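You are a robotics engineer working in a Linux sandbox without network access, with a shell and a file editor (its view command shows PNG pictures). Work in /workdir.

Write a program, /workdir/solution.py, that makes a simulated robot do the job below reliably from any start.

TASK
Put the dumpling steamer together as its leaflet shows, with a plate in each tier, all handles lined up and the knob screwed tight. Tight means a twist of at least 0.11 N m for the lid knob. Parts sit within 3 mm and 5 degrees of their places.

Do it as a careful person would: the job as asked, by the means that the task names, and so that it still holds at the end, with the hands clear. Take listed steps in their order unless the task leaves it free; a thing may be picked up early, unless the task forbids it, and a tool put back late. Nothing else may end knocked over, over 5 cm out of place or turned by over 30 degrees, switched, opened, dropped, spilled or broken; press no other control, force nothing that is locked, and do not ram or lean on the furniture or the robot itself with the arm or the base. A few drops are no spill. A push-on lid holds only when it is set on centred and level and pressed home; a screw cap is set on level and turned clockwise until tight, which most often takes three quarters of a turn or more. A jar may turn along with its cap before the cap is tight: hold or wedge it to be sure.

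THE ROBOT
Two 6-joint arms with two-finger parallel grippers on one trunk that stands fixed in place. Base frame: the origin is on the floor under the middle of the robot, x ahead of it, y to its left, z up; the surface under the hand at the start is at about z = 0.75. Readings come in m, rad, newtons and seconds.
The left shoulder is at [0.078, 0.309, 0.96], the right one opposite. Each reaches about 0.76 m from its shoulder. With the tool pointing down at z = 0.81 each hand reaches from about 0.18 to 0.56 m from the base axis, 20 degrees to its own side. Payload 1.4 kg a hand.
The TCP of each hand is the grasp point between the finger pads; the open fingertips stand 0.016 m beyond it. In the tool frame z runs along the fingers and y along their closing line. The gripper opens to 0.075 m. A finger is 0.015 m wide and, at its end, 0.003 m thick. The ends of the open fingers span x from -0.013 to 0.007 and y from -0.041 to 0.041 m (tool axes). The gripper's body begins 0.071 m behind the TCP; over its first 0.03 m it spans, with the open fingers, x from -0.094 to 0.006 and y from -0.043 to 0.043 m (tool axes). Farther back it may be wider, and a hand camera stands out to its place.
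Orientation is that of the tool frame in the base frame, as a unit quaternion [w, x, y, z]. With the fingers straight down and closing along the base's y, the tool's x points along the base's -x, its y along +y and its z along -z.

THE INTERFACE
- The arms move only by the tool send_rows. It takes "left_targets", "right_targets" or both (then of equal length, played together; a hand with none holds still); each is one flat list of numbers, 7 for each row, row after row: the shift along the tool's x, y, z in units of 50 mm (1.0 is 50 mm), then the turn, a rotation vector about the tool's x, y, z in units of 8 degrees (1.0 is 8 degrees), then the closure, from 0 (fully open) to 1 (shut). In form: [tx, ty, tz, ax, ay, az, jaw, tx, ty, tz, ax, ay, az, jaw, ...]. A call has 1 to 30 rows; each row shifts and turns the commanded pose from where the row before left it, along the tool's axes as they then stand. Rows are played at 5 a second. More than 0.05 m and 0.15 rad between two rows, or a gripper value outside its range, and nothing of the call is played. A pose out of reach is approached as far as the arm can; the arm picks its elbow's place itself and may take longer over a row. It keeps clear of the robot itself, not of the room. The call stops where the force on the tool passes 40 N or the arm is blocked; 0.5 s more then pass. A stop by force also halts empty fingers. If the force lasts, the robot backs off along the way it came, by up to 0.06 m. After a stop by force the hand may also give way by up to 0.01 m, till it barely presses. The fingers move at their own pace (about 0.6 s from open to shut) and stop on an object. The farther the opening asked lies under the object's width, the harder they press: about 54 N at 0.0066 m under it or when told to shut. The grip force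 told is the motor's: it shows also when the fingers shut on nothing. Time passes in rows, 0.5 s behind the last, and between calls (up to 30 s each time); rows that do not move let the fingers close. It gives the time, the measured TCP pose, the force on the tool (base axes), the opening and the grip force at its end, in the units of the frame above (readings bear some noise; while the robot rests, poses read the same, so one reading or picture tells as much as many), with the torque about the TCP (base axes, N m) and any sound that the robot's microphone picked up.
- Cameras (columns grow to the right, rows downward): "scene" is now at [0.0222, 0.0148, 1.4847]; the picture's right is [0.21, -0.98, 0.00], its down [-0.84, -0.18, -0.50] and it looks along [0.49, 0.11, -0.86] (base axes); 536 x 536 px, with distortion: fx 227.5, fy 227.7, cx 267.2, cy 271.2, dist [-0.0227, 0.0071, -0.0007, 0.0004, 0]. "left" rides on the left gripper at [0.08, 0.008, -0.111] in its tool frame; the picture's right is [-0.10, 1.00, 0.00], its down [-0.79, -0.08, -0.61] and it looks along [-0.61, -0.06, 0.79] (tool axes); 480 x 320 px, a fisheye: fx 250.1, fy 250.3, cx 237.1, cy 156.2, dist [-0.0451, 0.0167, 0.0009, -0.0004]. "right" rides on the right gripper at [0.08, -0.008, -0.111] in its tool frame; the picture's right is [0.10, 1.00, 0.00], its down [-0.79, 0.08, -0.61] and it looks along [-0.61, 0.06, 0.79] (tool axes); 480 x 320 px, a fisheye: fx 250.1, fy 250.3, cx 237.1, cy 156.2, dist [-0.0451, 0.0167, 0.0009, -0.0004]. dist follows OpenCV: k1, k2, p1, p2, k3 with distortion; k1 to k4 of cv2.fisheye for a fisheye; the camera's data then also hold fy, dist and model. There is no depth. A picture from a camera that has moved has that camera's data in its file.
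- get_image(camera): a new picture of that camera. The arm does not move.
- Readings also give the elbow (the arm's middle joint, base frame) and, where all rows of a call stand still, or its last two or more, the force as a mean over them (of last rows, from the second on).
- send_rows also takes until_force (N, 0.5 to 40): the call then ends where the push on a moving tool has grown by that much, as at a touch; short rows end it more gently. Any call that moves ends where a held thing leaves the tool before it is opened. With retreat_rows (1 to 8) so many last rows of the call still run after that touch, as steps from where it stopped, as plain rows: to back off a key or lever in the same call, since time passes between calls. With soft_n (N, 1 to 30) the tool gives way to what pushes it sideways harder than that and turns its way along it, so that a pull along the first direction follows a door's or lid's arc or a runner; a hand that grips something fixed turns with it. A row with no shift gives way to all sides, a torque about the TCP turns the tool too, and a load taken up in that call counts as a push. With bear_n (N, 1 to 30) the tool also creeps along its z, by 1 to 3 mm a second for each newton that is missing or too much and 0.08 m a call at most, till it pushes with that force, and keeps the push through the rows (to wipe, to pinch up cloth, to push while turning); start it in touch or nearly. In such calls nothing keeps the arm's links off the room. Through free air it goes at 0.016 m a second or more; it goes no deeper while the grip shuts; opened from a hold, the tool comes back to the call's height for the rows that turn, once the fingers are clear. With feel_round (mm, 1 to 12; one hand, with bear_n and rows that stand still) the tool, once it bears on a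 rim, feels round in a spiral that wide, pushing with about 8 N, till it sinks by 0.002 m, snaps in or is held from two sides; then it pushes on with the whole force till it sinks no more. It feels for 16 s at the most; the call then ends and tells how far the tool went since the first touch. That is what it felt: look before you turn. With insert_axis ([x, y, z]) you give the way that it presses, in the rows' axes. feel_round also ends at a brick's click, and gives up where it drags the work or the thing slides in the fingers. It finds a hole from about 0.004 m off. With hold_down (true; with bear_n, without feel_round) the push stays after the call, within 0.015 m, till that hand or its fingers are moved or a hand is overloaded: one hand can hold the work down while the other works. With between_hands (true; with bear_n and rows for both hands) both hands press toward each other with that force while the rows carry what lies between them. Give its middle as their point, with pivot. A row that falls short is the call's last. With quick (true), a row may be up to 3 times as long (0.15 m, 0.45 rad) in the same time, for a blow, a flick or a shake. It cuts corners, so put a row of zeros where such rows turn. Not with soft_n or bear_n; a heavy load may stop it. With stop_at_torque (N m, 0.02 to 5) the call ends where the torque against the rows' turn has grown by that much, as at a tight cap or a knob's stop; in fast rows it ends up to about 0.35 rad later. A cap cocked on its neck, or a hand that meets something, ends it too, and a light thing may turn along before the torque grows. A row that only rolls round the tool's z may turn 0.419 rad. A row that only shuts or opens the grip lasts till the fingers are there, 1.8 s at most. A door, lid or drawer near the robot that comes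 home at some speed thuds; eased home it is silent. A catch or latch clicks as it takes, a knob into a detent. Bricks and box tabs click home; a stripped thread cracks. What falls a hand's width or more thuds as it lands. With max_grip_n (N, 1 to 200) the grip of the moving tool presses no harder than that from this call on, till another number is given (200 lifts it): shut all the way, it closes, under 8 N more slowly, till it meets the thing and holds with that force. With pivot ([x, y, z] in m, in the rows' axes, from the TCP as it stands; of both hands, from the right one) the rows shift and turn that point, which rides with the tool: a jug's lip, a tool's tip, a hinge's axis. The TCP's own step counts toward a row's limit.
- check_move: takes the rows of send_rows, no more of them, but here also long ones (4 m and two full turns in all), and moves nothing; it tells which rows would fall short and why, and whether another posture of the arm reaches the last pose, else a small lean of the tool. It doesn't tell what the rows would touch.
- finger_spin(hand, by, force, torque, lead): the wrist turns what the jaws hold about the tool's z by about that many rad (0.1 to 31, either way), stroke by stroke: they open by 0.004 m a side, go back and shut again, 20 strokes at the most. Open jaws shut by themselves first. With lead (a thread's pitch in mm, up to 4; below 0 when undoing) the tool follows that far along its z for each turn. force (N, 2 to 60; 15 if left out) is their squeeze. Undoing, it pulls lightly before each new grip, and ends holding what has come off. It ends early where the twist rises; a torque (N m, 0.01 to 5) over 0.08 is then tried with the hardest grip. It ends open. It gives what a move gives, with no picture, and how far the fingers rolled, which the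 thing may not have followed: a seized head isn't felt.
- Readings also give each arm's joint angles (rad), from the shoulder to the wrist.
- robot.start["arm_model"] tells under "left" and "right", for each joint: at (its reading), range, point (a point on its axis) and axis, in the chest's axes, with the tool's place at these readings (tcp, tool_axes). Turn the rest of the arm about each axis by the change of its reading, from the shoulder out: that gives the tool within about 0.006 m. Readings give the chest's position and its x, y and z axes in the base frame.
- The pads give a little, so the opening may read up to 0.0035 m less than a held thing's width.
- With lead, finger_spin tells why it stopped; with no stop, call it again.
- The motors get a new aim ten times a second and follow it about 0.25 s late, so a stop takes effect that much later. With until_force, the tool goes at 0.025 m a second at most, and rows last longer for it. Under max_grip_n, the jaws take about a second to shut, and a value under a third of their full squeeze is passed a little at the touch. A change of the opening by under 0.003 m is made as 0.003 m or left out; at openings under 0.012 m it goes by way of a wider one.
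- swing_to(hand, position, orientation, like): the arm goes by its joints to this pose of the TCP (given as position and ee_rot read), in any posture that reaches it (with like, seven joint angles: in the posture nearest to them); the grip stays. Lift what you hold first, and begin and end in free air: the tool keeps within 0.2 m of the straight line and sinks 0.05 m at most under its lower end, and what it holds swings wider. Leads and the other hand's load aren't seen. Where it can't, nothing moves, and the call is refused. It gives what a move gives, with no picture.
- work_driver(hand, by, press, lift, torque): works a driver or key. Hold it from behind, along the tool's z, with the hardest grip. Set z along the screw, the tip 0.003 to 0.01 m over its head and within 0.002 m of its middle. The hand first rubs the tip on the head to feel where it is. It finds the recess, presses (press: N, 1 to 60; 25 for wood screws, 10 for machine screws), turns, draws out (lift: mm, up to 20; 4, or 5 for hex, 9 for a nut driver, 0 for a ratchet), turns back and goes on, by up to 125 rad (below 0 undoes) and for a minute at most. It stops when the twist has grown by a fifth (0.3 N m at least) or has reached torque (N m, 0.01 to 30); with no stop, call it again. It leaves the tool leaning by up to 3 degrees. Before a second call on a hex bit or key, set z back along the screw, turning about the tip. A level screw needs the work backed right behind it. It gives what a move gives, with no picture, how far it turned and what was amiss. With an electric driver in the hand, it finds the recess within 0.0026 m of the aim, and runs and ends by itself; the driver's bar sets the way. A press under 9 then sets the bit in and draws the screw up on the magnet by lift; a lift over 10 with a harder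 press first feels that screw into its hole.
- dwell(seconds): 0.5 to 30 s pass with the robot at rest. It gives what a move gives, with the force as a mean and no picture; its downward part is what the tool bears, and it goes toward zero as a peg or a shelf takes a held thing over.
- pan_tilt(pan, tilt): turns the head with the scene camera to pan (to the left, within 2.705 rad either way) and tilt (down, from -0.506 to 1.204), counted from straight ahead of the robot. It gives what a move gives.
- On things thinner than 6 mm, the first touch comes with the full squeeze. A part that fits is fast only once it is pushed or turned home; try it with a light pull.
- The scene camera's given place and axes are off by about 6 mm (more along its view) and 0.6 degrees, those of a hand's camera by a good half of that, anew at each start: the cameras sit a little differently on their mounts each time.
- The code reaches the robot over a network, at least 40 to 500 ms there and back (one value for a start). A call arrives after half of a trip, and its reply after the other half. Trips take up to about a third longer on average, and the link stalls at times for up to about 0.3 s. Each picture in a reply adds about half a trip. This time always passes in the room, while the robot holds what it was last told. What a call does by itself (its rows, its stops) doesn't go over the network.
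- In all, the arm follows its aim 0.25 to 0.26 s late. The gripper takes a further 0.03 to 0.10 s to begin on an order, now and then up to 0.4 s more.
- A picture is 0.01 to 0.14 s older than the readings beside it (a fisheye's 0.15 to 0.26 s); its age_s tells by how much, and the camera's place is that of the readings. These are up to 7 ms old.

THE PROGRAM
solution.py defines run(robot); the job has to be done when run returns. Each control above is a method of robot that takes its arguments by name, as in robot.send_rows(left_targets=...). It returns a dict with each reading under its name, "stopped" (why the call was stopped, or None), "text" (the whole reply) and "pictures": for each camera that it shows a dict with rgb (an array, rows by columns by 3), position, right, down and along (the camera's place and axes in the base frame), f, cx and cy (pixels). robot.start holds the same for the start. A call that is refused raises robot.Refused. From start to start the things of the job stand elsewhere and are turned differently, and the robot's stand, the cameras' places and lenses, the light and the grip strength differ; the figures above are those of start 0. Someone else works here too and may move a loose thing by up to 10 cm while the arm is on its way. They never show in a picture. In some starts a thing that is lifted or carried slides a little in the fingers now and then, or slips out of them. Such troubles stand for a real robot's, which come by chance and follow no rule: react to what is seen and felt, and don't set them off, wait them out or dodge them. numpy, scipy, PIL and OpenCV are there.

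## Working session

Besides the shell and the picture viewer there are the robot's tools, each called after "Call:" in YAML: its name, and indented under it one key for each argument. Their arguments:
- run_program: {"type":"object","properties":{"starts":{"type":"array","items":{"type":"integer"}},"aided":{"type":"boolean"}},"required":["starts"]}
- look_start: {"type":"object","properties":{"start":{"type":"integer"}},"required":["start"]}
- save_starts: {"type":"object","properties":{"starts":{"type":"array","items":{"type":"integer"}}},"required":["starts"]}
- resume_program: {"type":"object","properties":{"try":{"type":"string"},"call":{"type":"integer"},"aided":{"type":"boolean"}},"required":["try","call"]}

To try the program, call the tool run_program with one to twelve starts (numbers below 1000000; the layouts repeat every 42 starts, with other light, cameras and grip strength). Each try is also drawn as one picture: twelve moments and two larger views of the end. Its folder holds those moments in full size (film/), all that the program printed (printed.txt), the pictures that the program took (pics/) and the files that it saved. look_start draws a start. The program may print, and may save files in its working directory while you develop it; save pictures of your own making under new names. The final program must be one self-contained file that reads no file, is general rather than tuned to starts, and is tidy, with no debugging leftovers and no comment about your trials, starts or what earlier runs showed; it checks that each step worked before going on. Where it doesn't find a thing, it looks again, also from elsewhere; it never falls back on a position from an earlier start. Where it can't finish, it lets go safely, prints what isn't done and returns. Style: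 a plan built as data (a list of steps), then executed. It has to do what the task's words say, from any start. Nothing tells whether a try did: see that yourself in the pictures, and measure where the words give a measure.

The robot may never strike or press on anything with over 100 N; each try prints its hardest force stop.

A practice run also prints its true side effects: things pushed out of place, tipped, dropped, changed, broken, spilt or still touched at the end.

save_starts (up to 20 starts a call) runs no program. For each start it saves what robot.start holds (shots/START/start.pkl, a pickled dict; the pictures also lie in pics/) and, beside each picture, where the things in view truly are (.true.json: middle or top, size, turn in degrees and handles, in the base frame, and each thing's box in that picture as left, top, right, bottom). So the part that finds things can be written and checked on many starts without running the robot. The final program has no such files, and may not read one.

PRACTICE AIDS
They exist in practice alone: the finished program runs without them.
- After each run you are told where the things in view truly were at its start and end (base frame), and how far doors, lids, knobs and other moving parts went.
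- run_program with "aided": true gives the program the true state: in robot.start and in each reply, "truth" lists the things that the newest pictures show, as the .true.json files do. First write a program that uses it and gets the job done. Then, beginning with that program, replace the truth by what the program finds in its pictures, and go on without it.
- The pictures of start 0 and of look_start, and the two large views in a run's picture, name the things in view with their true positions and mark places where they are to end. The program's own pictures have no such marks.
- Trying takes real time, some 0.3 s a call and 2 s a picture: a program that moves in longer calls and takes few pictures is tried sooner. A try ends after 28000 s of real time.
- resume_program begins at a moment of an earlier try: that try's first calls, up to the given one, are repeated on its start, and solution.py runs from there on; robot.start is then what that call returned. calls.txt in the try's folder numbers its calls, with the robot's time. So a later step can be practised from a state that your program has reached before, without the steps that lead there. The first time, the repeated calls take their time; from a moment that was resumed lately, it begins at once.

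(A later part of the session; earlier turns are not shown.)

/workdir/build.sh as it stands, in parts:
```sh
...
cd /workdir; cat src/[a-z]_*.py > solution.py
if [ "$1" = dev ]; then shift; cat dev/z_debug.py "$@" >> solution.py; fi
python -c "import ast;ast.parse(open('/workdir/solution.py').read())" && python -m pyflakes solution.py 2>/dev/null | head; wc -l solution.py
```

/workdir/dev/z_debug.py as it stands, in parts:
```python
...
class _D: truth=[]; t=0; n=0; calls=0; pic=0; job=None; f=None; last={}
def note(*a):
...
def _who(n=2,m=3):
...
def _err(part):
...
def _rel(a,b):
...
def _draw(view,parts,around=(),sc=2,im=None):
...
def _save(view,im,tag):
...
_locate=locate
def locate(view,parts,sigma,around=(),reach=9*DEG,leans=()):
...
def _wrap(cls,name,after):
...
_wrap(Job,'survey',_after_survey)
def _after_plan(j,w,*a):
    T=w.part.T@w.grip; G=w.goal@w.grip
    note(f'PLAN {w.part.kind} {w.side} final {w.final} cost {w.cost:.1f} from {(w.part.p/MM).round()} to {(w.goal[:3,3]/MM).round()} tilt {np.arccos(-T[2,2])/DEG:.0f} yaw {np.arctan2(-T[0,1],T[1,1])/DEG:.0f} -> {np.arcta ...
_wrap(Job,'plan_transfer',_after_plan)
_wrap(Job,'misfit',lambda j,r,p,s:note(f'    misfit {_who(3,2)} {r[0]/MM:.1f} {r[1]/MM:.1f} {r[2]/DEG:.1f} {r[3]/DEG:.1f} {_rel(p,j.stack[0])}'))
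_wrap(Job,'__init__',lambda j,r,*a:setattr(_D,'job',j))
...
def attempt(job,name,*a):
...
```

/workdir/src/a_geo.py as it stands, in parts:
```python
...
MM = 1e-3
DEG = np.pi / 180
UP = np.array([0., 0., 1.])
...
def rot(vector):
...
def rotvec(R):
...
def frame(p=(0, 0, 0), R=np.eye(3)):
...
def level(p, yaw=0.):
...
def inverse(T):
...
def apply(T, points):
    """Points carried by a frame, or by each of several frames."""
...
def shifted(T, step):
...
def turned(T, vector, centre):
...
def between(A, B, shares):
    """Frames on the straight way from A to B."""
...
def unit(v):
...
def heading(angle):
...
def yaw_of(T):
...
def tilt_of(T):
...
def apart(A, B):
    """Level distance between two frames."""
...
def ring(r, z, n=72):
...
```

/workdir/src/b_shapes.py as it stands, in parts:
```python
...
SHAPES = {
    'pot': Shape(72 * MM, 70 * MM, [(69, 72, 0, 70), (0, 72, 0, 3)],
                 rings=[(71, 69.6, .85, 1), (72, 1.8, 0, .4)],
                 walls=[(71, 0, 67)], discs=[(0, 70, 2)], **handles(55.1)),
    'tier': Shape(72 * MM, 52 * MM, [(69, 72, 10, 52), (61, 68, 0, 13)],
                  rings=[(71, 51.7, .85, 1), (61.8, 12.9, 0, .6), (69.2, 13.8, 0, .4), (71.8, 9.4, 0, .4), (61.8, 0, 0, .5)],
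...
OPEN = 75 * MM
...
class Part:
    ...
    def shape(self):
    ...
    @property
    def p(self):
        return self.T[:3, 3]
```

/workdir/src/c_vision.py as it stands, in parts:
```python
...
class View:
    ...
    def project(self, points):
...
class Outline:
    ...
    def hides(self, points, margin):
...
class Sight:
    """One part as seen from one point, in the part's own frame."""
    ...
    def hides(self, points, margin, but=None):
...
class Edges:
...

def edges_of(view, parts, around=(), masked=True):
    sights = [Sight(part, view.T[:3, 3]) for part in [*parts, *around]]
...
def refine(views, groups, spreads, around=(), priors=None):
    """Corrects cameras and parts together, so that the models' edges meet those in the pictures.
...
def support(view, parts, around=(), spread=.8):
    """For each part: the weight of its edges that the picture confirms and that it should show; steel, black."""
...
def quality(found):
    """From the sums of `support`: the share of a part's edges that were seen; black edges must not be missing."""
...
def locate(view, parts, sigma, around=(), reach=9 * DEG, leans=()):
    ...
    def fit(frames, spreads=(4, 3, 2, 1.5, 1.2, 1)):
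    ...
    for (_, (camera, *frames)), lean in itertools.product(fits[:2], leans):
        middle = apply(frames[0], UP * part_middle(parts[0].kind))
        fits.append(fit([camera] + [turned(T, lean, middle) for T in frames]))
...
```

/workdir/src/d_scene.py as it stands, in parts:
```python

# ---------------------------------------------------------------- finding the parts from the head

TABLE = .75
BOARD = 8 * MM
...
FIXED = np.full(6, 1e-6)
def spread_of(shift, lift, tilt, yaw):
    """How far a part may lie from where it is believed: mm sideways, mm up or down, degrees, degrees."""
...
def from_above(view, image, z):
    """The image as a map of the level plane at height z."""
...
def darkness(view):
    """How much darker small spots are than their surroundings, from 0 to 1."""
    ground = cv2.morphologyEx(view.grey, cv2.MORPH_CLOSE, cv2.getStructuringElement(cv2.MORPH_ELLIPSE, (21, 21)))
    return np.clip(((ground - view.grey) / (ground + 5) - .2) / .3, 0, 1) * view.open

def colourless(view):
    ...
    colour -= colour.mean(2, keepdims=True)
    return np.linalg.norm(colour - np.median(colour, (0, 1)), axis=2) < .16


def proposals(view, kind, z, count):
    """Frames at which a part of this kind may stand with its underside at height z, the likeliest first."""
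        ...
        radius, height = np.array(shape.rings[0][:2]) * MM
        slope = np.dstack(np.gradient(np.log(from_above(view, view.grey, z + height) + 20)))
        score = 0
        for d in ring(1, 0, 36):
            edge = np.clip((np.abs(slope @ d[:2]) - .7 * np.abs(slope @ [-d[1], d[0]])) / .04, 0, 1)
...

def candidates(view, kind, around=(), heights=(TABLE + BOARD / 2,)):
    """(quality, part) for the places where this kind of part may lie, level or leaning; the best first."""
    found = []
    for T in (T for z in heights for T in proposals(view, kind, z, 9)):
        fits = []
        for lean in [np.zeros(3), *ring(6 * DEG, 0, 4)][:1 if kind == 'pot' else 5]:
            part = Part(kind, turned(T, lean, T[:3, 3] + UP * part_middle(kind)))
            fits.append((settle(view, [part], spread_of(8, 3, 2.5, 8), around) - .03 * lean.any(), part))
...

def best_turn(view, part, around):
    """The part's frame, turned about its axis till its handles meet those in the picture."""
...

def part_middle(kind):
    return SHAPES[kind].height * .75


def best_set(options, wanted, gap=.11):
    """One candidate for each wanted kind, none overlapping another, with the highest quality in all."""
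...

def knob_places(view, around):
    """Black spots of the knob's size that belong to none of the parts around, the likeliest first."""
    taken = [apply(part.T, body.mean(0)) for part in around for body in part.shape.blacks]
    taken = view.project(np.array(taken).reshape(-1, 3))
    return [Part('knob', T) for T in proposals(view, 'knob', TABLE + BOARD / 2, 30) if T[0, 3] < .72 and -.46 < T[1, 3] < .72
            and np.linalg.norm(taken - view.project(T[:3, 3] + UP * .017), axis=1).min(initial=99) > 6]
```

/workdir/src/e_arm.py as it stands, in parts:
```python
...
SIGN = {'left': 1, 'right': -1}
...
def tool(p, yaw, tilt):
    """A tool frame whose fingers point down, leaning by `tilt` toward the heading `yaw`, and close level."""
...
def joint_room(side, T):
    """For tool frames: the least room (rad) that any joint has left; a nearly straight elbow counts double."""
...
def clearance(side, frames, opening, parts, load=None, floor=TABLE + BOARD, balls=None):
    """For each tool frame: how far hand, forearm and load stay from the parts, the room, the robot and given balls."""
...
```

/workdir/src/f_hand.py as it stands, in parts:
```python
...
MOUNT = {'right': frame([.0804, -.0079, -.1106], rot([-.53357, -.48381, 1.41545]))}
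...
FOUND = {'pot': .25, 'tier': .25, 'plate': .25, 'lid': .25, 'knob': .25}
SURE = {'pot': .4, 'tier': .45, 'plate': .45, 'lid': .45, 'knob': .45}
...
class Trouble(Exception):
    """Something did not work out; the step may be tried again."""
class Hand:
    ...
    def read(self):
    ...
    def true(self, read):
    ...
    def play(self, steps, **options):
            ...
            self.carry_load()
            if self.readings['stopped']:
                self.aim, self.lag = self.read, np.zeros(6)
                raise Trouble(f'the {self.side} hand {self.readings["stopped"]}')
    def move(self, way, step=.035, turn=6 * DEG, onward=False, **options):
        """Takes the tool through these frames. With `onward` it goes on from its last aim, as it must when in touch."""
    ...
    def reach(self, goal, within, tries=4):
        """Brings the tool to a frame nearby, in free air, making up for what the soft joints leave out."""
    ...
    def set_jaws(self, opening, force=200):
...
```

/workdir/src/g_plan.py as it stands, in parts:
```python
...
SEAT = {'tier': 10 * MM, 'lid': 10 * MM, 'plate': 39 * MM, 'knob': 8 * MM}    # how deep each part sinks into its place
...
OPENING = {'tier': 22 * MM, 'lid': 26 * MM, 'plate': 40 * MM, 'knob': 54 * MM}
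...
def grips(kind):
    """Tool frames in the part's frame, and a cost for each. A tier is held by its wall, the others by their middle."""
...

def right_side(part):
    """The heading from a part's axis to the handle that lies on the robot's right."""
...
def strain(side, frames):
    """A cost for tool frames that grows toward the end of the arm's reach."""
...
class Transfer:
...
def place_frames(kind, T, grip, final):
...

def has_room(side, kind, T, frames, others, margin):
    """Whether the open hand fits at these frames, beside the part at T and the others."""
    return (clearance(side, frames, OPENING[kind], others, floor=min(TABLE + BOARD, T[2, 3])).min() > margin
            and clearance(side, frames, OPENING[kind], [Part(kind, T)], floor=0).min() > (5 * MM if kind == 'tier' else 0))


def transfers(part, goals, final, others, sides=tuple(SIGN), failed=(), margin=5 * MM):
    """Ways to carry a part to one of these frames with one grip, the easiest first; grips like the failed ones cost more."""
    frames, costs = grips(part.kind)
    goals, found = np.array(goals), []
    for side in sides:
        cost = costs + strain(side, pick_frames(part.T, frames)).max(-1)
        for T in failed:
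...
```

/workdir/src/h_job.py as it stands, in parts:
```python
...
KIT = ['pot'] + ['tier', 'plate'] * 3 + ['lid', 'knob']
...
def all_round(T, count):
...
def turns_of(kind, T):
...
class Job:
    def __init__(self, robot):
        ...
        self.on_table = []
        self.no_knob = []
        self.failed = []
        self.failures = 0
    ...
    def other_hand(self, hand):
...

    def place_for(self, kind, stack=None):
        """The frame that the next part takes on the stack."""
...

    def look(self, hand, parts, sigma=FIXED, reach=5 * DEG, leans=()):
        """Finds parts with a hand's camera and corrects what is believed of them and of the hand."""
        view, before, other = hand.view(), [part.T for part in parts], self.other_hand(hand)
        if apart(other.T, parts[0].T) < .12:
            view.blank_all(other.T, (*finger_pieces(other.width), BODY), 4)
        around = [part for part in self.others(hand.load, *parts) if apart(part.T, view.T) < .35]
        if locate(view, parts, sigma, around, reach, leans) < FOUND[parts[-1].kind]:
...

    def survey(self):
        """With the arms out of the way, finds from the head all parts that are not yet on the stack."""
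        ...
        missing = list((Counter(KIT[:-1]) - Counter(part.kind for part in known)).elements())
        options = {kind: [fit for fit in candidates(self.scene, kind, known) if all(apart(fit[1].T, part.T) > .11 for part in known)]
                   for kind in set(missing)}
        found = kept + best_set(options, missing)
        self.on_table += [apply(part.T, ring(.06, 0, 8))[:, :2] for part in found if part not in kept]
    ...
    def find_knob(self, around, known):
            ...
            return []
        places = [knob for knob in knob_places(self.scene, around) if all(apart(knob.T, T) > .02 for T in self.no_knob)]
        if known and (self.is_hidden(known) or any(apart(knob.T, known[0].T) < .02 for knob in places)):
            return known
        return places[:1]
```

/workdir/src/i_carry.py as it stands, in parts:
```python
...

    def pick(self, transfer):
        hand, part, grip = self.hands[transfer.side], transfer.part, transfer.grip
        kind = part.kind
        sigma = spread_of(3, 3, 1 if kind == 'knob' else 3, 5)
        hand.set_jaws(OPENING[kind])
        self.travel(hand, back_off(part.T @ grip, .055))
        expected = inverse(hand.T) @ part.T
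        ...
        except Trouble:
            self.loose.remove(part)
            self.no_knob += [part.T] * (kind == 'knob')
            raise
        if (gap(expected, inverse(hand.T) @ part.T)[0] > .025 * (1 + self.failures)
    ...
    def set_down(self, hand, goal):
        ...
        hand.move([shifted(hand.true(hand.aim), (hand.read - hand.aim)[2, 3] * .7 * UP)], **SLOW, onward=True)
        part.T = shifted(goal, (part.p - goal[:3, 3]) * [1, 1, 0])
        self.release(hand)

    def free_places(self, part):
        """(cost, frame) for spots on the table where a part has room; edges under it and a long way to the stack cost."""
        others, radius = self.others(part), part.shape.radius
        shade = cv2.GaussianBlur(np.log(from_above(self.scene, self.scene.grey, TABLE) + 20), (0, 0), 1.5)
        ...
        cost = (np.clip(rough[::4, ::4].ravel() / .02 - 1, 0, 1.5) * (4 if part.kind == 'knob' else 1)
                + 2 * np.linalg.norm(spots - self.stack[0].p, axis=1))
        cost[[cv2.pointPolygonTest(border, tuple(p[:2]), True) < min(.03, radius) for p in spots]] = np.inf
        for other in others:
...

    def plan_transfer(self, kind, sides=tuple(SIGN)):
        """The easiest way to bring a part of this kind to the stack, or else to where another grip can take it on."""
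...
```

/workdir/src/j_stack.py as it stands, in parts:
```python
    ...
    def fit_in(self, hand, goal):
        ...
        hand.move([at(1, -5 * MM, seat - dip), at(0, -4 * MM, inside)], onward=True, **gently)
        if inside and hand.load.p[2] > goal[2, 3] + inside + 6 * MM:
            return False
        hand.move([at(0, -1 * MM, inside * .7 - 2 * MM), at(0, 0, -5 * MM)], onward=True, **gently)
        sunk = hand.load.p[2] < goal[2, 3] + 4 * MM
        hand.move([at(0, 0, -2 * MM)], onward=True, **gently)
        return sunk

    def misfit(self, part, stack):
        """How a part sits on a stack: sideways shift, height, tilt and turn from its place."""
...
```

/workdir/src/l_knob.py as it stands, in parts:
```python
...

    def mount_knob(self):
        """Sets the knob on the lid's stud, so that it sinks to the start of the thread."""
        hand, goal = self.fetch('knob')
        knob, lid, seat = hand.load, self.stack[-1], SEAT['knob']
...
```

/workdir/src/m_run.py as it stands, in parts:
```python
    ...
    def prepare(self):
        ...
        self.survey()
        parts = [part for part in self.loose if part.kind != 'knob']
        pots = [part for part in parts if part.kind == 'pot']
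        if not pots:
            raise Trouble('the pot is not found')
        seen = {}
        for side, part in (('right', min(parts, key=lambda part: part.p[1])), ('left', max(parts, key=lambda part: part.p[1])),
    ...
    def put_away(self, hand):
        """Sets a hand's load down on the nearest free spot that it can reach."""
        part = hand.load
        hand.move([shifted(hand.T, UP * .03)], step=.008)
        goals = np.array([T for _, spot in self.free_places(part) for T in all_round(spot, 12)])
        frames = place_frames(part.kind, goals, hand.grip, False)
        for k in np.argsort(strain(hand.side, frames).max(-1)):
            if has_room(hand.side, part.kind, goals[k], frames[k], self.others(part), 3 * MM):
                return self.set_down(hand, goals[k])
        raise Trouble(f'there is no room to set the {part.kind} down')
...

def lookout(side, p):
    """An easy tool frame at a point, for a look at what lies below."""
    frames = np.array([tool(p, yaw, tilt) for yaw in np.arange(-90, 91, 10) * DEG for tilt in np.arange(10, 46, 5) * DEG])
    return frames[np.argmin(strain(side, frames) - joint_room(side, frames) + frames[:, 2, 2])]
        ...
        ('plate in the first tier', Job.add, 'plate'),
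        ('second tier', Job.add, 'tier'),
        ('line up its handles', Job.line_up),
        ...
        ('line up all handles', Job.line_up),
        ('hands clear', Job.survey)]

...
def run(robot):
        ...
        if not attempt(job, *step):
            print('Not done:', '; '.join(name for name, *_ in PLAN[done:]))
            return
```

View /tmp/a.png

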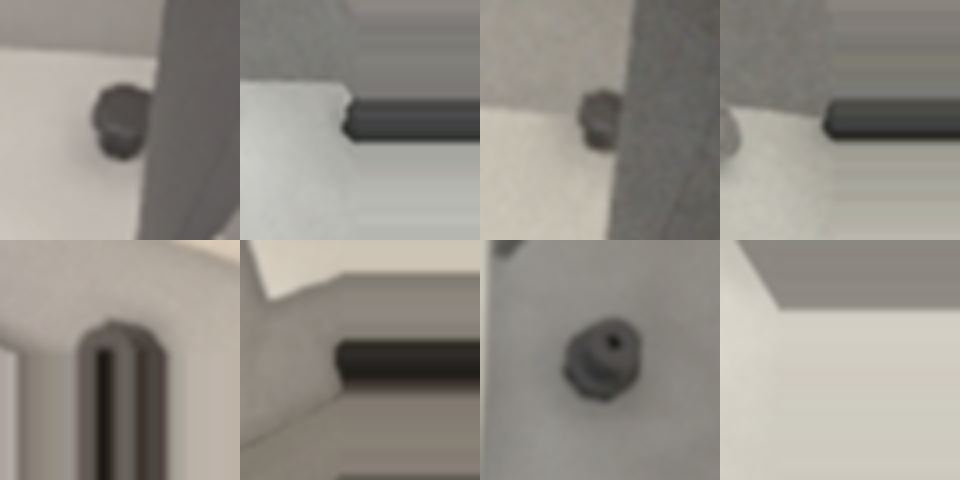

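```bash
cd /workdir && python - <<'E'
def edit(p,*pairs):
    s=open(p).read()
    for a,b in pairs:
        assert s.count(a)==1,(p,a,s.count(a))
        s=s.replace(a,b)
    open(p,'w').write(s)

edit('src/b_shapes.py',('''    def p(self):
        return self.T[:3, 3]
''','''    def p(self):
        return self.T[:3, 3]

    @property
    def middle(self):
        return apply(self.T, UP * .75 * self.shape.height)

    @property
    def bottom(self):
        return apply(self.T, self.shape.surface)[:, 2].min()


ON_SIDE, ON_HEAD = 73 * DEG, np.pi    # how far the knob's axis leans when it does not stand upright


def resting_knob(p, yaw, lean):
    """The frame of a knob that has its middle over p and its lowest point at that height, leaning toward `yaw`."""
    knob = Part('knob', level(p, yaw) @ frame(R=rot([0, lean, 0])))
    return shifted(knob.T, p - np.array([*knob.middle[:2], knob.bottom]))
'''))

edit('src/c_vision.py',('''def edges_of(view''','''def hidden(points, eye, parts):
    """Which points these parts hide from an eye."""
    sights = [Sight(part, eye) for part in parts]
    return np.any([sight.hides(apply(sight.into, points), 0) for sight in sights] + [np.zeros(len(points))], 0)


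def edges_of(view'''),
("middle = apply(frames[0], UP * part_middle(parts[0].kind))","middle = Part(parts[0].kind, frames[0]).middle"))

edit('src/d_scene.py',
("finding the parts from the head","finding the parts in a whole picture"),
('''    ground = cv2.morphologyEx(view.grey, cv2.MORPH_CLOSE, cv2.getStructuringElement(cv2.MORPH_ELLIPSE, (21, 21)))
''','''    size = 2 * int(.034 * view.f[0] / (view.T[2, 3] - TABLE)) + 1
    ground = cv2.morphologyEx(view.grey, cv2.MORPH_CLOSE, cv2.getStructuringElement(cv2.MORPH_ELLIPSE, (size, size)))
'''),
('''    return np.linalg.norm(colour - np.median(colour, (0, 1)), axis=2) < .16
''','''    shown = from_above(view, view.open, TABLE) > 0
    return np.linalg.norm(colour - np.median(colour[shown], 0), axis=2) < .16
'''),
('''        slope = np.dstack(np.gradient(np.log(from_above(view, view.grey, z + height) + 20)))
''','''        slope = np.dstack(np.gradient(np.log(from_above(view, view.grey, z + height) + 20)))
        slope *= from_above(view, view.open, z + height)[..., None]
'''),
('''def candidates(view, kind, around=(), heights=(TABLE + BOARD / 2,)):''','''def candidates(view, kind, around=(), z=TABLE + BOARD / 2):'''),
("for T in (T for z in heights for T in proposals(view, kind, z, 9)):","for T in proposals(view, kind, z, 9):"),
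("turned(T, lean, T[:3, 3] + UP * part_middle(kind))","turned(T, lean, Part(kind, T).middle)"),
('''def part_middle(kind):
    return SHAPES[kind].height * .75


''',''))
open('src/d_scene.py','a').write('''

def knob_poses(view, knob, around):
    """(quality, frame) of the knob's best fit for each way that it may rest; the view's camera stays as it is."""
    camera, fits = view.T, []
    for lean, yaw in [(0, 0), (ON_HEAD, 0)] + [(ON_SIDE, yaw) for yaw in np.arange(0, 360, 24) * DEG]:
        guess = Part('knob', resting_knob([*knob.middle[:2], TABLE + BOARD / 2], yaw, lean))
        fits.append((locate(view, [guess], spread_of(10, 3, .5, 8), around, 10 * DEG), guess.T))
        view.T = camera
    return fits
''')

edit('src/f_hand.py',('''            if self.readings['stopped']:
                self.aim''','''            if 'leant on' in self.readings['text'] and not self.readings['stopped']:
                raise Trouble(f'the {self.side} arm touches something')
            if self.readings['stopped']:
                self.aim'''))

edit('src/g_plan.py',
('''def right_side(part):''','''def tipping_grips(lean, by):
    """Tool frames in the frame of a knob that leans this far, from which the wrist can tip it back by an angle."""
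    pad = np.array([-1.5, 0, 9]) * MM
    held = UP * (5 if lean == ON_HEAD else 18) * MM
    tools = [tool((0, 0, 0), yaw, tilt) for steep in np.array([40, 45, 50]) * DEG for yaw, tilt in ((0, steep - by), (np.pi, steep))]
    frames = [frame(held, rot([0, -lean, 0])) @ T @ frame(-pad) for T in tools]
    return np.array(frames), np.array([.2, .2, 0, 0, .2, .2])


def right_side(part):'''),
('''    """Whether the open hand fits at these frames, beside the part at T and the others."""
    return (clearance(side, frames, OPENING[kind], others, floor=min(TABLE + BOARD, T[2, 3])).min() > margin
            and clearance(side, frames, OPENING[kind], [Part(kind, T)], floor=0).min() > (5 * MM if kind == 'tier' else 0))
''','''    """Whether the open hand fits at these frames, beside the part at T and the others."""
    part = Part(kind, T)
    floor = min(TABLE + BOARD, part.bottom) + min(4 * MM - margin, 0)
    return (clearance(side, frames, OPENING[kind], others, floor=floor).min() > margin
            and clearance(side, frames, OPENING[kind], [part], floor=0).min() > (5 * MM if kind == 'tier' else 0))
'''),
('''def transfers(part, goals, final, others, sides=tuple(SIGN), failed=(), margin=5 * MM):
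    """Ways to carry a part to one of these frames with one grip, the easiest first; grips like the failed ones cost more."""
    frames, costs = grips(part.kind)
    goals, found = np.array(goals), []
    for side in sides:
''','''def transfer(part, goals, final, others, failed=(), choice=None):
    """The easiest way to carry a part to one of these frames with one grip, in a list that is empty if there is none.

    Grips like those that have failed cost more."""
    frames, costs = choice or grips(part.kind)
    goals, found = np.array(goals), []
    for side in SIGN:
'''),
('''others, margin)
        if fits[side, i] and has_room(side, part.kind, goals[g], place_frames(part.kind, goals[g], frames[i], final)[:4], others, margin):
            yield Transfer(side, part, frames[i], goals[g], final, cost)
''','''others, 5 * MM)
        at_goal = place_frames(part.kind, goals[g], frames[i], final)[:4]
        if fits[side, i] and has_room(side, part.kind, goals[g], at_goal, others, (5 if final else 15) * MM):
            return [Transfer(side, part, frames[i], goals[g], final, cost)]
    return []
'''))

edit('src/h_job.py',
('''    def look(self, hand, parts''','''    def viewpoints(self, p, distance, *parts):
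        """(hand, tool frame) for free looks at a point, or at the parts there, from this far; the easiest first."""
        ahead = MOUNT['left'][:3, 3] * [1, 0, 1] + distance * np.array([-.36, 0, .93])
        frames = np.array([tool(p, yaw, tilt) @ frame(-ahead)
                           for yaw in np.arange(0, 360, 20) * DEG for tilt in np.arange(0, 46, 15) * DEG])
        options = [(cost, hand, T) for side, hand in self.hands.items()
                   for cost, T in zip(strain(side, frames) - joint_room(side, frames), frames) if np.isfinite(cost)]
        for _, hand, T in sorted(options, key=lambda option: option[0]):
            if (clearance(hand.side, T[None], OPEN, self.others())[0] > .025
                    and not hidden(p + ring(.025, 0, 6), (T @ hand.mount)[:3, 3], self.others(*parts)).any()):
                yield hand, T

    def go_to_look(self, hand, T):
        self.park(self.other_hand(hand))
        if hand.opening != OPEN:
            hand.set_jaws(OPEN)
        self.travel(hand, T)

    def look(self, hand, parts'''),
('''        options = {kind: [fit for fit in candidates(self.scene, kind, known) if all(apart(fit[1].T, part.T) > .11 for part in known)]
                   for kind in set(missing)}
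''','''        options = {kind: fresh(self.scene, kind, known) for kind in set(missing)}
        for kind in set(missing) & set(KIT[len(self.stack):][:1]) if self.stack and self.failures else ():
            fits = candidates(self.scene, kind, known, self.place_for(kind)[2, 3] + 4 * MM)
            options[kind] = sorted(options[kind] + [fit for fit in fits if self.on_stack(fit[1])], key=lambda fit: -fit[0])
'''),
('''    def place_for(self''','''    def on_stack(self, part):
        return apart(part.T, self.stack[0].T) < .06

    def place_for(self'''),
('''        places = [knob for knob in knob_places(self.scene, around) if all(apart(knob.T, T) > .02 for T in self.no_knob)]
        if known and (self.is_hidden(known) or any(apart(knob.T, known[0].T) < .02 for knob in places)):
            return known
        return places[:1]
''','''        places = knob_places(self.scene, around, self.no_knob)
        if known and (self.is_hidden(known) or any(np.linalg.norm(knob.middle - known[0].middle) < .02 for knob in places)):
            return known
        return places[:1]

    def search(self, kind):
        """Looks for a part with the hands' cameras: first behind the stack, then all over the table."""
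        spots = [np.array([x, y, TABLE]) for y in (.1, -.22, .45) for x in (.55, .3)]
        for pot in self.stack[:1]:
            spots = [pot.p + .16 * heading(angle) for angle in np.array([0, -50, 50]) * DEG] + spots
        for hand, T in (option for spot in spots for option in islice(self.viewpoints(spot, .32), 1)):
            self.go_to_look(hand, T)
            view, known = hand.view(), self.others()
            if kind == 'knob':
                fits = [max(knob_poses(view, knob, known), key=lambda fit: fit[0]) for knob in knob_places(view, known, ())[:3]]
                fits = [(score, Part(kind, T)) for score, T in fits]
            else:
                fits = fresh(view, kind, known)
            score, part = max(fits, key=lambda fit: fit[0], default=(0, None))
            if score > SURE[kind]:
                self.loose.append(part)
                self.on_table.append(part.p[None, :2])
                return
        raise Trouble(f'no {kind} is found')
'''))

edit('src/d_scene.py',
('''def best_turn(''','''def fresh(view, kind, known):
    """The candidates on the table that lie beside the known parts."""
    return [fit for fit in candidates(view, kind, known) if all(apart(fit[1].T, part.T) > .11 for part in known if part.kind != 'knob')]


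def best_turn('''),
('''def knob_places(view, around):
    """Black spots of the knob's size that belong to none of the parts around, the likeliest first."""
''','''def knob_places(view, around, but):
    """Black spots of the knob's size, apart from these points and from the parts around, the likeliest first."""
'''),
('''    return [Part('knob', T) for T in proposals(view, 'knob', TABLE + BOARD / 2, 30) if T[0, 3] < .72 and -.46 < T[1, 3] < .72
            and np.linalg.norm(taken - view.project(T[:3, 3] + UP * .017), axis=1).min(initial=99) > 6]
''','''    knobs = [Part('knob', T) for T in proposals(view, 'knob', TABLE + BOARD / 2, 30) if T[0, 3] < .72 and -.46 < T[1, 3] < .72]
    return [knob for knob in knobs if all(np.linalg.norm(knob.middle - p) > .02 for p in but)
            and np.linalg.norm(taken - view.project(knob.middle), axis=1).min(initial=99) > .02 * view.f[0] / (view.T[2, 3] - TABLE)]
'''))

s=open('src/i_carry.py').read()
a=s.index('    def plan_transfer')
s=s[:a]+'''    def to_stack(self, part, stack, but):
        """The easiest way to carry a part onto this stack with one grip."""
        others = stack + [other for other in self.loose if other is not but]
        return transfer(part, turns_of(part.kind, self.place_for(part.kind, stack)), True, others, self.failed)

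    def relays(self, part, stack):
        """(cost, way) for carrying a part to spots from which another grip can take it onto this stack."""
        return [(way.cost + then.cost + cost + 1.5, way) for cost, spot in self.free_places(part, stack)[:20]
                for way in transfer(part, all_round(spot, 12), False, self.others(part), self.failed)
                for then in self.to_stack(Part(part.kind, way.goal), stack, part)]

    def plan_transfer(self, parts):
        """The easiest next move that brings one of these parts to the stack."""
        if parts[0].kind == 'knob' and tilt_of(parts[0].T) > ON_SIDE / 2:
            ways = self.tippings(parts[0])
        else:
            ways = [(way.cost, way) for part in parts for way in self.to_stack(part, self.stack, part)]
            if min([cost for cost, _ in ways], default=np.inf) > 3.5:
                ways += [way for part in parts for way in self.relays(part, self.stack)]
        if not ways:
            raise Trouble(f'no {parts[0].kind} is within reach')
        return min(ways, key=lambda way: way[0])[1]

    def find(self, kind):
        """The loose parts of a kind; one that has landed on the stack comes before all others."""
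        self.survey()
        if not any(part.kind == kind for part in self.loose):
            self.search(kind)
        parts = [part for part in self.loose if part.kind == kind]
        if kind == 'knob':
            self.study_knob(parts[0])
        return [part for part in parts if self.on_stack(part)] or parts

    def fetch(self, parts):
        """Picks up one of these parts with a grip that suits its place. Returns the hand and that place."""
        for _ in range(6):
            way = self.plan_transfer(parts)
            hand = self.pick(way)
            if way.final:
                return hand, way.goal
            self.set_down(hand, way.goal)
            parts = self.find(way.part.kind)
        raise Trouble(f'the {way.part.kind} cannot be brought to the stack')
'''
open('src/i_carry.py','w').write(s)
edit('src/i_carry.py',
('''    def pick(self, transfer):
        hand, part, grip = self.hands[transfer.side], transfer.part, transfer.grip
''','''    def pick(self, way):
        hand, part, grip = self.hands[way.side], way.part, way.grip
'''),
('''        hand.set_jaws(OPENING[kind])
        self.travel''','''        self.failed.append(part.T @ grip)
        self.park(self.other_hand(hand))
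        hand.set_jaws(OPENING[kind])
        self.travel'''),
('''            self.loose.remove(part)
            self.no_knob += [part.T] * (kind == 'knob')
''','''            self.loose.remove(part)
'''),
('''        hand.view()
        return hand
''','''        hand.view()
        self.failed.pop()
        return hand
'''),
('''        part = hand.load
        self.travel(hand, shifted(goal @ hand.grip, UP * .03))
''','''        part = hand.load
        self.failed.append(goal @ hand.grip)
        self.travel(hand, shifted(goal @ hand.grip, UP * .03))
'''),
('''[1, 1, 0])
        self.release(hand)
''','''[1, 1, 0])
        self.release(hand)
        self.failed.pop()
'''),
('''    def free_places(self, part):
        """(cost, frame) for spots on the table where a part has room; edges under it and a long way to the stack cost."""
''','''    def free_places(self, part, stack):
        """(cost, frame) for spots where a part has room. Edges under it, a long way and this stack's shadow cost."""
'''),
('''                + 2 * np.linalg.norm(spots - self.stack[0].p, axis=1))
''','''                + 2 * np.linalg.norm(spots - stack[0].p, axis=1) + 2 * hidden(spots, self.scene.T[:3, 3], stack)
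                + sum(np.linalg.norm((spots - T[:3, 3])[:, :2], axis=1) < .08 for T in self.failed))
'''))

edit('src/j_stack.py',
('''        if inside and hand.load.p[2] > goal[2, 3] + inside + 6 * MM:
            return False
        hand.move([at(0, -1 * MM, inside * .7 - 2 * MM), at(0, 0, -5 * MM)], onward=True, **gently)
        sunk = hand.load.p[2] < goal[2, 3] + 4 * MM
        hand.move([at(0, 0, -2 * MM)], onward=True, **gently)
        return sunk
''','''        if inside:
            if hand.load.p[2] > goal[2, 3] + inside + 6 * MM:
                return False
            hand.move([at(0, -1 * MM, inside * .7), at(0, 0, 6 * MM)], onward=True, **gently)
            if hand.load.p[2] > goal[2, 3] + 14 * MM:
                return False
            self.look(hand, self.stack[-1:])
            hand.reach(at(0, 0, 3 * MM), .8 * MM, 3)
            hand.move([at(0, 0, -1 * MM)], **gently)
            return True
        hand.move([at(0, -1 * MM, -2 * MM), at(0, 0, -5 * MM)], onward=True, **gently)
        sunk = hand.load.p[2] < goal[2, 3] + 4 * MM
        hand.move([at(0, 0, -2 * MM)], onward=True, **gently)
        return sunk
'''))
s=open('src/j_stack.py').read()
a=s.index('    def misfit')
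s=s[:a]+'''    def misfit(self, part):
        """How a part sits on the stack: its sideways shift, height and tilt from its place."""
        T = inverse(self.place_for(part.kind)) @ part.T
        return np.linalg.norm(T[:2, 3]), T[2, 3], tilt_of(T)

    def accept(self, hand, part, reach=5 * DEG):
        """Looks whether a part sits in its place, and if so counts it to the stack."""
        view = self.look(hand, self.stack + [part], reach=reach)
        refine([view], [(self.stack, FIXED), ([part], spread_of(3, 3, 3, 4))], (3, 2, 1.5, 1, 1))
        shift, height, tilt = self.misfit(part)
        seen = quality(support(view, [part], self.stack)[0]) > FOUND[part.kind]
        if not (seen and shift < 4.5 * MM and -6 * MM < height < 3.5 * MM and tilt < 3 * DEG):
            return False
        part.T = level([*part.p[:2], self.place_for(part.kind)[2, 3]], yaw_of(part.T))
        self.loose.remove(part)
        self.stack.append(part)
        return True

    def add(self, kind):
        parts = self.find(kind)
        for hand, T in islice(self.viewpoints(parts[0].middle, .22, parts[0], *self.stack), self.on_stack(parts[0])):
            self.go_to_look(hand, T)
            if self.accept(hand, parts[0], 9 * DEG):
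                return
        hand, goal = self.fetch(parts)
        part = hand.load
        for _ in range(3):
            if self.fit_in(hand, goal):
                break
            hand.move([shifted(hand.true(hand.aim), UP * (SEAT[kind] + .025))], step=.008, onward=True)
        else:
            raise Trouble(f'the {kind} does not go into its place')
        self.release(hand)
        if not self.accept(hand, part):
            raise Trouble(f'the {kind} does not sit in its place')
'''
s=s.replace("self.on_stack(parts[0])):","int(self.on_stack(parts[0]))):")
open('src/j_stack.py','w').write(s)

edit('src/l_knob.py',
('''    def mount_knob(self):''','''    def study_knob(self, knob):
        """Looks from two sides whether the loose knob stands upright, lies on its side or stands on its head."""
        fits, gazes = [], []
        for hand, T in self.viewpoints(knob.middle, .19, knob):
            gaze = unit(knob.middle - (T @ hand.mount)[:3, 3])
            if -.92 < gaze[2] < -.45 and all(gaze @ other < .8 for other in gazes) and len(gazes) < 2:
                self.go_to_look(hand, T)
                fits.append(knob_poses(hand.view(), knob, self.others(knob)))
                gazes.append(gaze)
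        if not fits:
            raise Trouble('the knob cannot be looked at')
        best = max(zip(*fits), key=lambda pose: sum(score for score, _ in pose))
        if np.mean([score for score, _ in best]) < SURE['knob']:
            self.loose.remove(knob)
            self.no_knob.append(knob.middle)
            raise Trouble('the knob is not where it seemed to be')
        knob.T = between(best[0][1], best[-1][1], [.5])[0]

    def tippings(self, knob):
        """(cost, way) for laying the knob from its head onto its side, or for standing it up from there."""
        lean, after = (ON_HEAD, 102 * DEG) if tilt_of(knob.T) > 2 * np.pi / 3 else (ON_SIDE, 0)
        frames, costs = tipping_grips(lean, lean - after)
        ways = []
        for turn in all_round(np.eye(4), 24 if lean == ON_HEAD else 1):
            for cost, spot in self.free_places(knob, self.stack)[:12 if lean == ON_SIDE else 3]:
                goals = [resting_knob(spot[:3, 3], yaw, after) @ inverse(turn) for yaw in np.arange(0, 360, 30) * DEG]
                ways += [(way.cost + cost, way) for way in transfer(knob, goals, False, self.others(knob), self.failed, (turn @ frames, costs))]
        return ways

    def lay_out_knob(self):
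        """Moves the knob aside while it can still be taken, if the finished stack would be in the way of the hands."""
        finished = list(self.stack)
        for kind in KIT[len(finished):-1]:
            finished.append(Part(kind, self.place_for(kind, finished)))
        for _ in range(4):
            self.survey()
            if not any(part.kind == 'knob' and apart(part.T, finished[0].T) < .22 for part in self.loose):
                return
            knob, = self.find('knob')
            upright = tilt_of(knob.T) < ON_SIDE / 2
            if upright and any(way.cost < 3.5 for way in self.to_stack(knob, finished, knob)):
                return
            ways = self.relays(knob, finished) if upright else self.tippings(knob)
            if not ways:
                return
            way = min(ways, key=lambda way: way[0])[1]
            self.set_down(self.pick(way), way.goal)

    def mount_knob(self):'''),
("self.fetch('knob')","self.fetch(self.find('knob'))"))

edit('src/m_run.py',
('''        parts = [part for part in self.loose if part.kind != 'knob']
        pots = [part for part in parts if part.kind == 'pot']
        if not pots:
            raise Trouble('the pot is not found')
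''','''        if not any(part.kind == 'pot' for part in self.loose):
            self.search('pot')
        parts = [part for part in self.loose if part.kind != 'knob']
        pots = [part for part in parts if part.kind == 'pot']
'''),
('''        goals = np.array([T for _, spot in self.free_places(part) for T in all_round(spot, 12)])
        frames = place_frames(part.kind, goals, hand.grip, False)
        for k in np.argsort(strain(hand.side, frames).max(-1)):
            if has_room(hand.side, part.kind, goals[k], frames[k], self.others(part), 3 * MM):
''','''        costs, goals = zip(*[(cost, T) for cost, spot in self.free_places(part, self.stack) for T in all_round(spot, 12)])
        frames = place_frames(part.kind, np.array(goals), hand.grip, False)
        costs = costs + strain(hand.side, frames).max(-1)
        for k in np.argsort(costs)[:np.isfinite(costs).sum()]:
            if has_room(hand.side, part.kind, goals[k], frames[k], self.others(part), 10 * MM):
'''),
('''        ('second tier', ''','''        ('knob within reach', Job.lay_out_knob),
        ('second tier', '''),
('''PLAN[done:]))
            return
''','''PLAN[done:]))
            attempt(job, 'hands clear', Job.withdraw)
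            return
'''),
('''

def lookout(''','''
    def withdraw(self):
        self.recover()
        for hand in self.hands.values():
            self.park(hand)


def lookout('''),
("('hands clear', Job.survey)","('hands clear', Job.withdraw)"))

edit('dev/z_debug.py',
("lambda j,r,p,s:note(f'    misfit {_who(3,2)} {r[0]/MM:.1f} {r[1]/MM:.1f} {r[2]/DEG:.1f} {r[3]/DEG:.1f} {_rel(p,j.stack[0])}')","lambda j,r,p:note(f'    misfit {_who(3,2)} {r[0]/MM:.1f} {r[1]/MM:.1f} {r[2]/DEG:.1f} {_rel(p,j.handled[-1])}')"),
("def _after_plan(j,w,*a):","def _after_plan(j,w):"),
("_wrap(Job,'plan_transfer',_after_plan)","""_pick=Job.pick
def _pick2(self,w): _after_plan(self,w); return _pick(self,w)
Job.pick=_pick2
_poses=knob_poses
def knob_poses(view,knob,around):
    global locate
    l=locate; locate=_locate; r=_poses(view,knob,around); locate=l
    b=max(r,key=lambda f:f[0]); note(f'  pic{_D.pic} POSES',' '.join(f'{q*100:.0f}' for q,_ in r),_err(Part('knob',b[1])))
    T=view.T; p=Part('knob',b[1]); _locate(view,[p],spread_of(1,1,.5,2),around,10*DEG); _save(view,_draw(view,[p]),'poses'); view.T=T
    return r"""))
E
grep -n "part_middle\|transfers(\|is_seated" src/*.py; ./build.sh dev
```

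```text
1999 solution.py
```

```bash
cd /workdir && cat > dev/ed.py <<'E'
def edit(p,*pairs):
    p='/workdir/'+p; s=open(p).read()
    for a,b in pairs:
        assert s.count(a)==1,(p,a,s.count(a))
        s=s.replace(a,b)
    open(p,'w').write(s)
E
python - <<'E'
exec(open('dev/ed.py').read())
edit('src/b_shapes.py',('''def resting_knob(p, yaw, lean):
    """The frame of a knob that has its middle over p and its lowest point at that height, leaning toward `yaw`."""
    knob = Part('knob', level(p, yaw) @ frame(R=rot([0, lean, 0])))
    return shifted(knob.T, p - np.array([*knob.middle[:2], knob.bottom]))
''','''def resting(kind, p, yaw, turn):
    """The frame of a part that is tipped by `turn`, then swung by `yaw`, and rests at p."""
    part = Part(kind, level(p, yaw) @ frame(R=rot(turn)))
    return shifted(part.T, p - np.array([*part.middle[:2], part.bottom]))
'''))
edit('src/d_scene.py',("resting_knob([*knob.middle[:2], TABLE + BOARD / 2], yaw, lean)","resting('knob', [*knob.middle[:2], TABLE + BOARD / 2], yaw, [0, lean, 0])"),
('''def knob_places(view, around, but):
    """Black spots of the knob's size, apart from these points and from the parts around, the likeliest first."""
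''','''def knob_places(view, around):
    """Black spots of the knob's size that belong to none of the parts around, the likeliest first."""
'''),
('''    return [knob for knob in knobs if all(np.linalg.norm(knob.middle - p) > .02 for p in but)
            and np.linalg.norm(taken - view.project(knob.middle), axis=1).min(initial=99) > .02 * view.f[0] / (view.T[2, 3] - TABLE)]
''','''    least = .02 * view.f[0] / (view.T[2, 3] - TABLE)
    return [knob for knob in knobs if np.all(np.linalg.norm(taken - view.project(knob.middle), axis=1) > least)]
'''))
edit('src/g_plan.py',("(5 if lean == ON_HEAD else 18)","(3.5 if lean == ON_HEAD else 18)"))
edit('src/l_knob.py',('''        ways = []
        for turn in all_round(np.eye(4), 24 if lean == ON_HEAD else 1):
            for cost, spot in self.free_places(knob, self.stack)[:12 if lean == ON_SIDE else 3]:
                goals = [resting_knob(spot[:3, 3], yaw, after) @ inverse(turn) for yaw in np.arange(0, 360, 30) * DEG]
                ways += [(way.cost + cost, way) for way in transfer(knob, goals, False, self.others(knob), self.failed, (turn @ frames, costs))]
        return ways
''','''        ways = []
        for cost, spot in self.free_places(knob, self.stack)[:8]:
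            goals = np.array([resting('knob', spot[:3, 3], yaw, [0, after, 0]) for yaw in np.arange(0, 360, 30) * DEG])
            for turn in all_round(np.eye(4), 18 if lean == ON_HEAD else 1):
                found = transfer(knob, goals @ inverse(turn), False, self.others(knob), self.failed, (turn @ frames, costs))
                ways += [(way.cost + cost, way) for way in found]
        return ways
'''),
('''            self.loose.remove(knob)
            self.no_knob.append(knob.middle)
''','''            self.forget(knob)
'''),
('''        for _ in range(4):
            self.survey()
            if not any(part.kind == 'knob' and apart(part.T, finished[0].T) < .22 for part in self.loose):
                return
''','''        for _ in range(4):
            self.survey()
            if self.failures > 2 or not any(part.kind == 'knob' and apart(part.T, finished[0].T) < .22 for part in self.loose):
                return
'''))
edit('src/i_carry.py',('''            self.loose.remove(part)
            raise''','''            self.forget(part)
            raise'''))
edit('src/h_job.py',("        self.no_knob = []\n","        self.ghosts = []\n"),
('''        options = {kind: fresh(self.scene, kind, known) for kind in set(missing)}
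        for kind in set(missing) & set(KIT[len(self.stack):][:1]) if self.stack and self.failures else ():
            fits = candidates(self.scene, kind, known, self.place_for(kind)[2, 3] + 4 * MM)
            options[kind] = sorted(options[kind] + [fit for fit in fits if self.on_stack(fit[1])], key=lambda fit: -fit[0])
        found = kept + best_set(options, missing)
''','''        found = kept + best_set({kind: self.options(kind, known) for kind in set(missing)}, missing)
'''),
('''    def survey(self):''','''    def forget(self, part):
        """Drops a part that is not where the head has seen it; the head is not believed there again."""
        self.loose.remove(part)
        self.ghosts.append(part)

    def is_ghost(self, part):
        return any(ghost.kind == part.kind and np.linalg.norm(ghost.middle - part.middle) < .02 for ghost in self.ghosts)

    def options(self, kind, known):
        """(quality, part) for where the head sees a missing part; the one whose turn it is may have landed on the stack."""
        fits = fresh(self.scene, kind, known)
        if self.stack and kind == KIT[len(self.stack)]:
            fits += [fit for fit in candidates(self.scene, kind, known, self.place_for(kind)[2, 3] + 4 * MM) if self.on_stack(fit[1])]
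        return sorted((fit for fit in fits if not self.is_ghost(fit[1])), key=lambda fit: -fit[0])

    def survey(self):'''),
("places = knob_places(self.scene, around, self.no_knob)","places = [knob for knob in knob_places(self.scene, around) if not self.is_ghost(knob)]"),
("knob_places(view, known, ())","knob_places(view, known)"))
edit('src/m_run.py',('''        costs, goals = zip(*[(cost, T) for cost, spot in self.free_places(part, self.stack) for T in all_round(spot, 12)])
''','''        turn = rotvec(part.T[:3, :3]) * (tilt_of(part.T) > 20 * DEG)
        costs, goals = zip(*[(cost, resting(part.kind, spot[:3, 3], yaw, turn))
                             for cost, spot in self.free_places(part, self.stack) for yaw in np.arange(0, 360, 30) * DEG])
'''))
E
./build.sh dev; cat > dev/sm.sh <<'E'
#!/bin/bash
# short summary of runs
for r in "$@"; do for d in /workdir/runs/${r}*; do echo "== $(basename $d)"; grep "${G:-TROUBLE\|FAILED\|Error\|line [0-9]}" $d/trace.txt | grep -v 'torque grew' | cut -c1-${W:-190}; done; done
E
chmod +x dev/sm.sh
```

```text
2012 solution.py
```

Call:
run_program:
  starts: [21,34,20,23]
  aided: true

```text
start 21: the program ran to its end; ended at 414 s after 242 calls; force stops 0; side effects: none; picture: runs/025_start21/film.png
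truly, at the start (base frame, m): steamer pot middle [0.403, 0.097, 0.785], turned -91.0 degrees; steamer tier middle [0.315, 0.34, 0.784], turned -62.0 degrees; perforated plate middle [0.375, -0.092, 0.77], turned -97.0 degrees; steamer tier middle [0.485, 0.34, 0.784], turned -62.0 degrees; perforated plate middle [0.548, -0.152, 0.77], turned -101.0 degrees; steamer tier middle [0.315, 0.53, 0.784], turned -62.0 degrees; perforated plate middle [0.345, -0.349, 0.77], turned -66.0 degrees; steamer lid middle [0.485, 0.53, 0.78], turned -62.0 degrees; lid knob middle [0.211, -0.105, 0.762], turned 146.0 degrees; tier board middle [0.4, 0.435, 0.754], turned -90.0 degrees; plate board middle [0.419, -0.201, 0.754], turned -91.0 degrees
truly, at the end (base frame, m): steamer pot middle [0.403, 0.097, 0.785], turned -91.0 degrees; steamer tier middle [0.406, 0.097, 0.878], turned -92.0 degrees; steamer tier middle [0.404, 0.096, 0.836], turned -91.0 degrees; steamer tier middle [0.406, 0.098, 0.92], turned -91.0 degrees; steamer lid middle [0.408, 0.097, 0.958], turned -90.0 degrees; lid knob middle [0.211, -0.105, 0.762], turned 146.0 degrees; plate board middle [0.419, -0.201, 0.754], turned -91.0 degrees; tier board middle [0.4, 0.435, 0.754], turned -90.0 degrees
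knob on the stud: the left hand has no free way
knob on the stud: the left hand has no free way
knob on the stud: the left hand has no free way
knob on the stud: the left hand has no free way
knob on the stud: the left hand has no free way
Not done: knob on the stud; screw the knob tight; line up all handles; hands clear
time 411.4 calls 242 pics 83 cpu 61

start 34: the program ran to its end; ended at 621 s after 298 calls; force stops 0; side effects: none; picture: runs/025_start34/film.png
truly, at the start (base frame, m): steamer pot middle [0.421, 0.163, 0.785], turned -89.0 degrees; steamer tier middle [0.315, 0.39, 0.784], turned -62.0 degrees; perforated plate middle [0.272, -0.031, 0.77], turned 80.0 degrees; steamer tier middle [0.485, 0.39, 0.784], turned -62.0 degrees; perforated plate middle [0.543, -0.117, 0.77], turned 62.0 degrees; steamer tier middle [0.315, 0.58, 0.784], turned -62.0 degrees; perforated plate middle [0.264, -0.24, 0.77], turned -35.0 degrees; steamer lid middle [0.547, 0.605, 0.78], turned 2.0 degrees; lid knob middle [0.424, -0.329, 0.762], turned -10.0 degrees; plate board middle [0.392, -0.122, 0.754], turned -91.0 degrees; tier board middle [0.4, 0.485, 0.754], turned -90.0 degrees
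truly, at the end (base frame, m): steamer pot middle [0.421, 0.163, 0.785], turned -89.0 degrees; steamer tier middle [0.422, 0.163, 0.836], turned -89.0 degrees; steamer tier middle [0.423, 0.163, 0.92], turned -90.0 degrees; steamer tier middle [0.422, 0.161, 0.878], turned -89.0 degrees; steamer lid middle [0.424, 0.164, 0.958], turned -89.0 degrees; lid knob middle [0.295, 0.146, 0.764], turned -24.0 degrees; plate board middle [0.392, -0.122, 0.754], turned -91.0 degrees; tier board middle [0.4, 0.485, 0.754], turned -90.0 degrees
plate in the third tier: the plate is not in the right hand
knob on the stud: the knob is not where it seemed to be
knob on the stud: the knob cannot be looked at
knob on the stud: the knob cannot be looked at
knob on the stud: the knob cannot be looked at
knob on the stud: the knob cannot be looked at
Traceback (most recent call last):
  File "solution.py", line 2010, in run
    try: _run(_Robot(robot))
         ~~~~^^^^^^^^^^^^^^^
  File "solution.py", line 1860, in run
    if not attempt(job, *step):
           ~~~~~~~^^^^^^^^^^^^
  File "solution.py", line 1981, in attempt
    _snap(job); return r
    ~~~~~^^^^^
  File "solution.py", line 1986, in _snap
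    pickle.dump(st,open(f'snap{_D.calls}.pkl','wb'))
    ~~~~~~~~~~~^^^^^^^^^^^^^^^^^^^^^^^^^^^^^^^^^^^^^
_pickle.PicklingError: Can't pickle <class '<run_path>.Part'>: import of module '<run_path>' failed

time 616.8 calls 298 pics 101 cpu 87

start 20: the program ran to its end; ended at 460 s after 243 calls; force stops 0; side effects: none; picture: runs/025_start20/film.png
truly, at the start (base frame, m): steamer pot middle [0.362, 0.111, 0.785], turned -96.0 degrees; steamer tier middle [0.265, 0.34, 0.784], turned -62.0 degrees; perforated plate middle [0.28, -0.111, 0.77], turned -1.0 degrees; steamer tier middle [0.514, 0.308, 0.783], turned -173.0 degrees; perforated plate middle [0.438, -0.333, 0.77], turned -157.0 degrees; steamer tier middle [0.254, 0.6, 0.784], turned -65.0 degrees; perforated plate middle [0.247, -0.312, 0.77], turned -22.0 degrees; steamer lid middle [0.505, 0.546, 0.78], turned -69.0 degrees; lid knob middle [0.209, 0.071, 0.762], turned 169.0 degrees; tier board middle [0.35, 0.435, 0.754], turned -90.0 degrees; plate board middle [0.374, -0.18, 0.754], turned -92.0 degrees
truly, at the end (base frame, m): steamer pot middle [0.362, 0.111, 0.785], turned -96.0 degrees; steamer tier middle [0.364, 0.113, 0.878], turned -96.0 degrees; steamer tier middle [0.366, 0.114, 0.92], turned 84.0 degrees; steamer tier middle [0.363, 0.111, 0.836], turned -96.0 degrees; steamer lid middle [0.367, 0.113, 0.958], turned -96.0 degrees; lid knob middle [0.209, 0.071, 0.762], turned 169.0 degrees; plate board middle [0.374, -0.18, 0.754], turned -92.0 degrees; tier board middle [0.35, 0.435, 0.754], turned -90.0 degrees
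knob within reach: the knob cannot be looked at
knob within reach: the knob cannot be looked at
knob within reach: the knob cannot be looked at
knob on the stud: the knob cannot be looked at
knob on the stud: the knob cannot be looked at
knob on the stud: the knob cannot be looked at
knob on the stud: the knob cannot be looked at
knob on the stud: the knob cannot be looked at
Not done: knob on the stud; screw the knob tight; line up all handles; hands clear
time 455.4 calls 243 pics 87 cpu 65

start 23: the program ran to its end; ended at 549 s after 275 calls; force stops 0; side effects: none; picture: runs/025_start23/film.png
truly, at the start (base frame, m): steamer pot middle [0.475, 0.168, 0.785], turned -90.0 degrees; steamer tier middle [0.365, 0.39, 0.784], turned -62.0 degrees; perforated plate middle [0.357, -0.03, 0.77], turned 149.0 degrees; steamer tier middle [0.535, 0.39, 0.784], turned -62.0 degrees; perforated plate middle [0.532, -0.043, 0.77], turned -90.0 degrees; steamer tier middle [0.365, 0.58, 0.784], turned -62.0 degrees; perforated plate middle [0.472, -0.246, 0.77], turned 173.0 degrees; steamer lid middle [0.535, 0.58, 0.78], turned -62.0 degrees; lid knob middle [0.612, 0.134, 0.762], turned 176.0 degrees; plate board middle [0.45, -0.125, 0.754], turned -90.0 degrees; tier board middle [0.45, 0.485, 0.754], turned -90.0 degrees
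truly, at the end (base frame, m): steamer pot middle [0.475, 0.167, 0.785], turned -91.0 degrees; steamer tier middle [0.476, 0.163, 0.92], turned -89.0 degrees; steamer tier middle [0.474, 0.164, 0.878], turned -91.0 degrees; steamer tier middle [0.474, 0.166, 0.836], turned -91.0 degrees; steamer lid middle [0.477, 0.162, 0.958], turned -90.0 degrees; lid knob middle [0.612, 0.134, 0.762], turned 176.0 degrees; plate board middle [0.45, -0.125, 0.754], turned -90.0 degrees; tier board middle [0.45, 0.485, 0.754], turned -90.0 degrees
knob within reach: the knob cannot be looked at
knob within reach: the knob cannot be looked at
knob within reach: the knob cannot be looked at
plate in the third tier: the plate is not in the right hand
knob on the stud: the knob cannot be looked at
knob on the stud: the knob cannot be looked at
knob on the stud: the knob cannot be looked at
knob on the stud: the knob cannot be looked at
knob on the stud: the knob cannot be looked at
Not done: knob on the stud; screw the knob tight; line up all handles; hands clear
time 542.9 calls 275 pics 97 cpu 72
```

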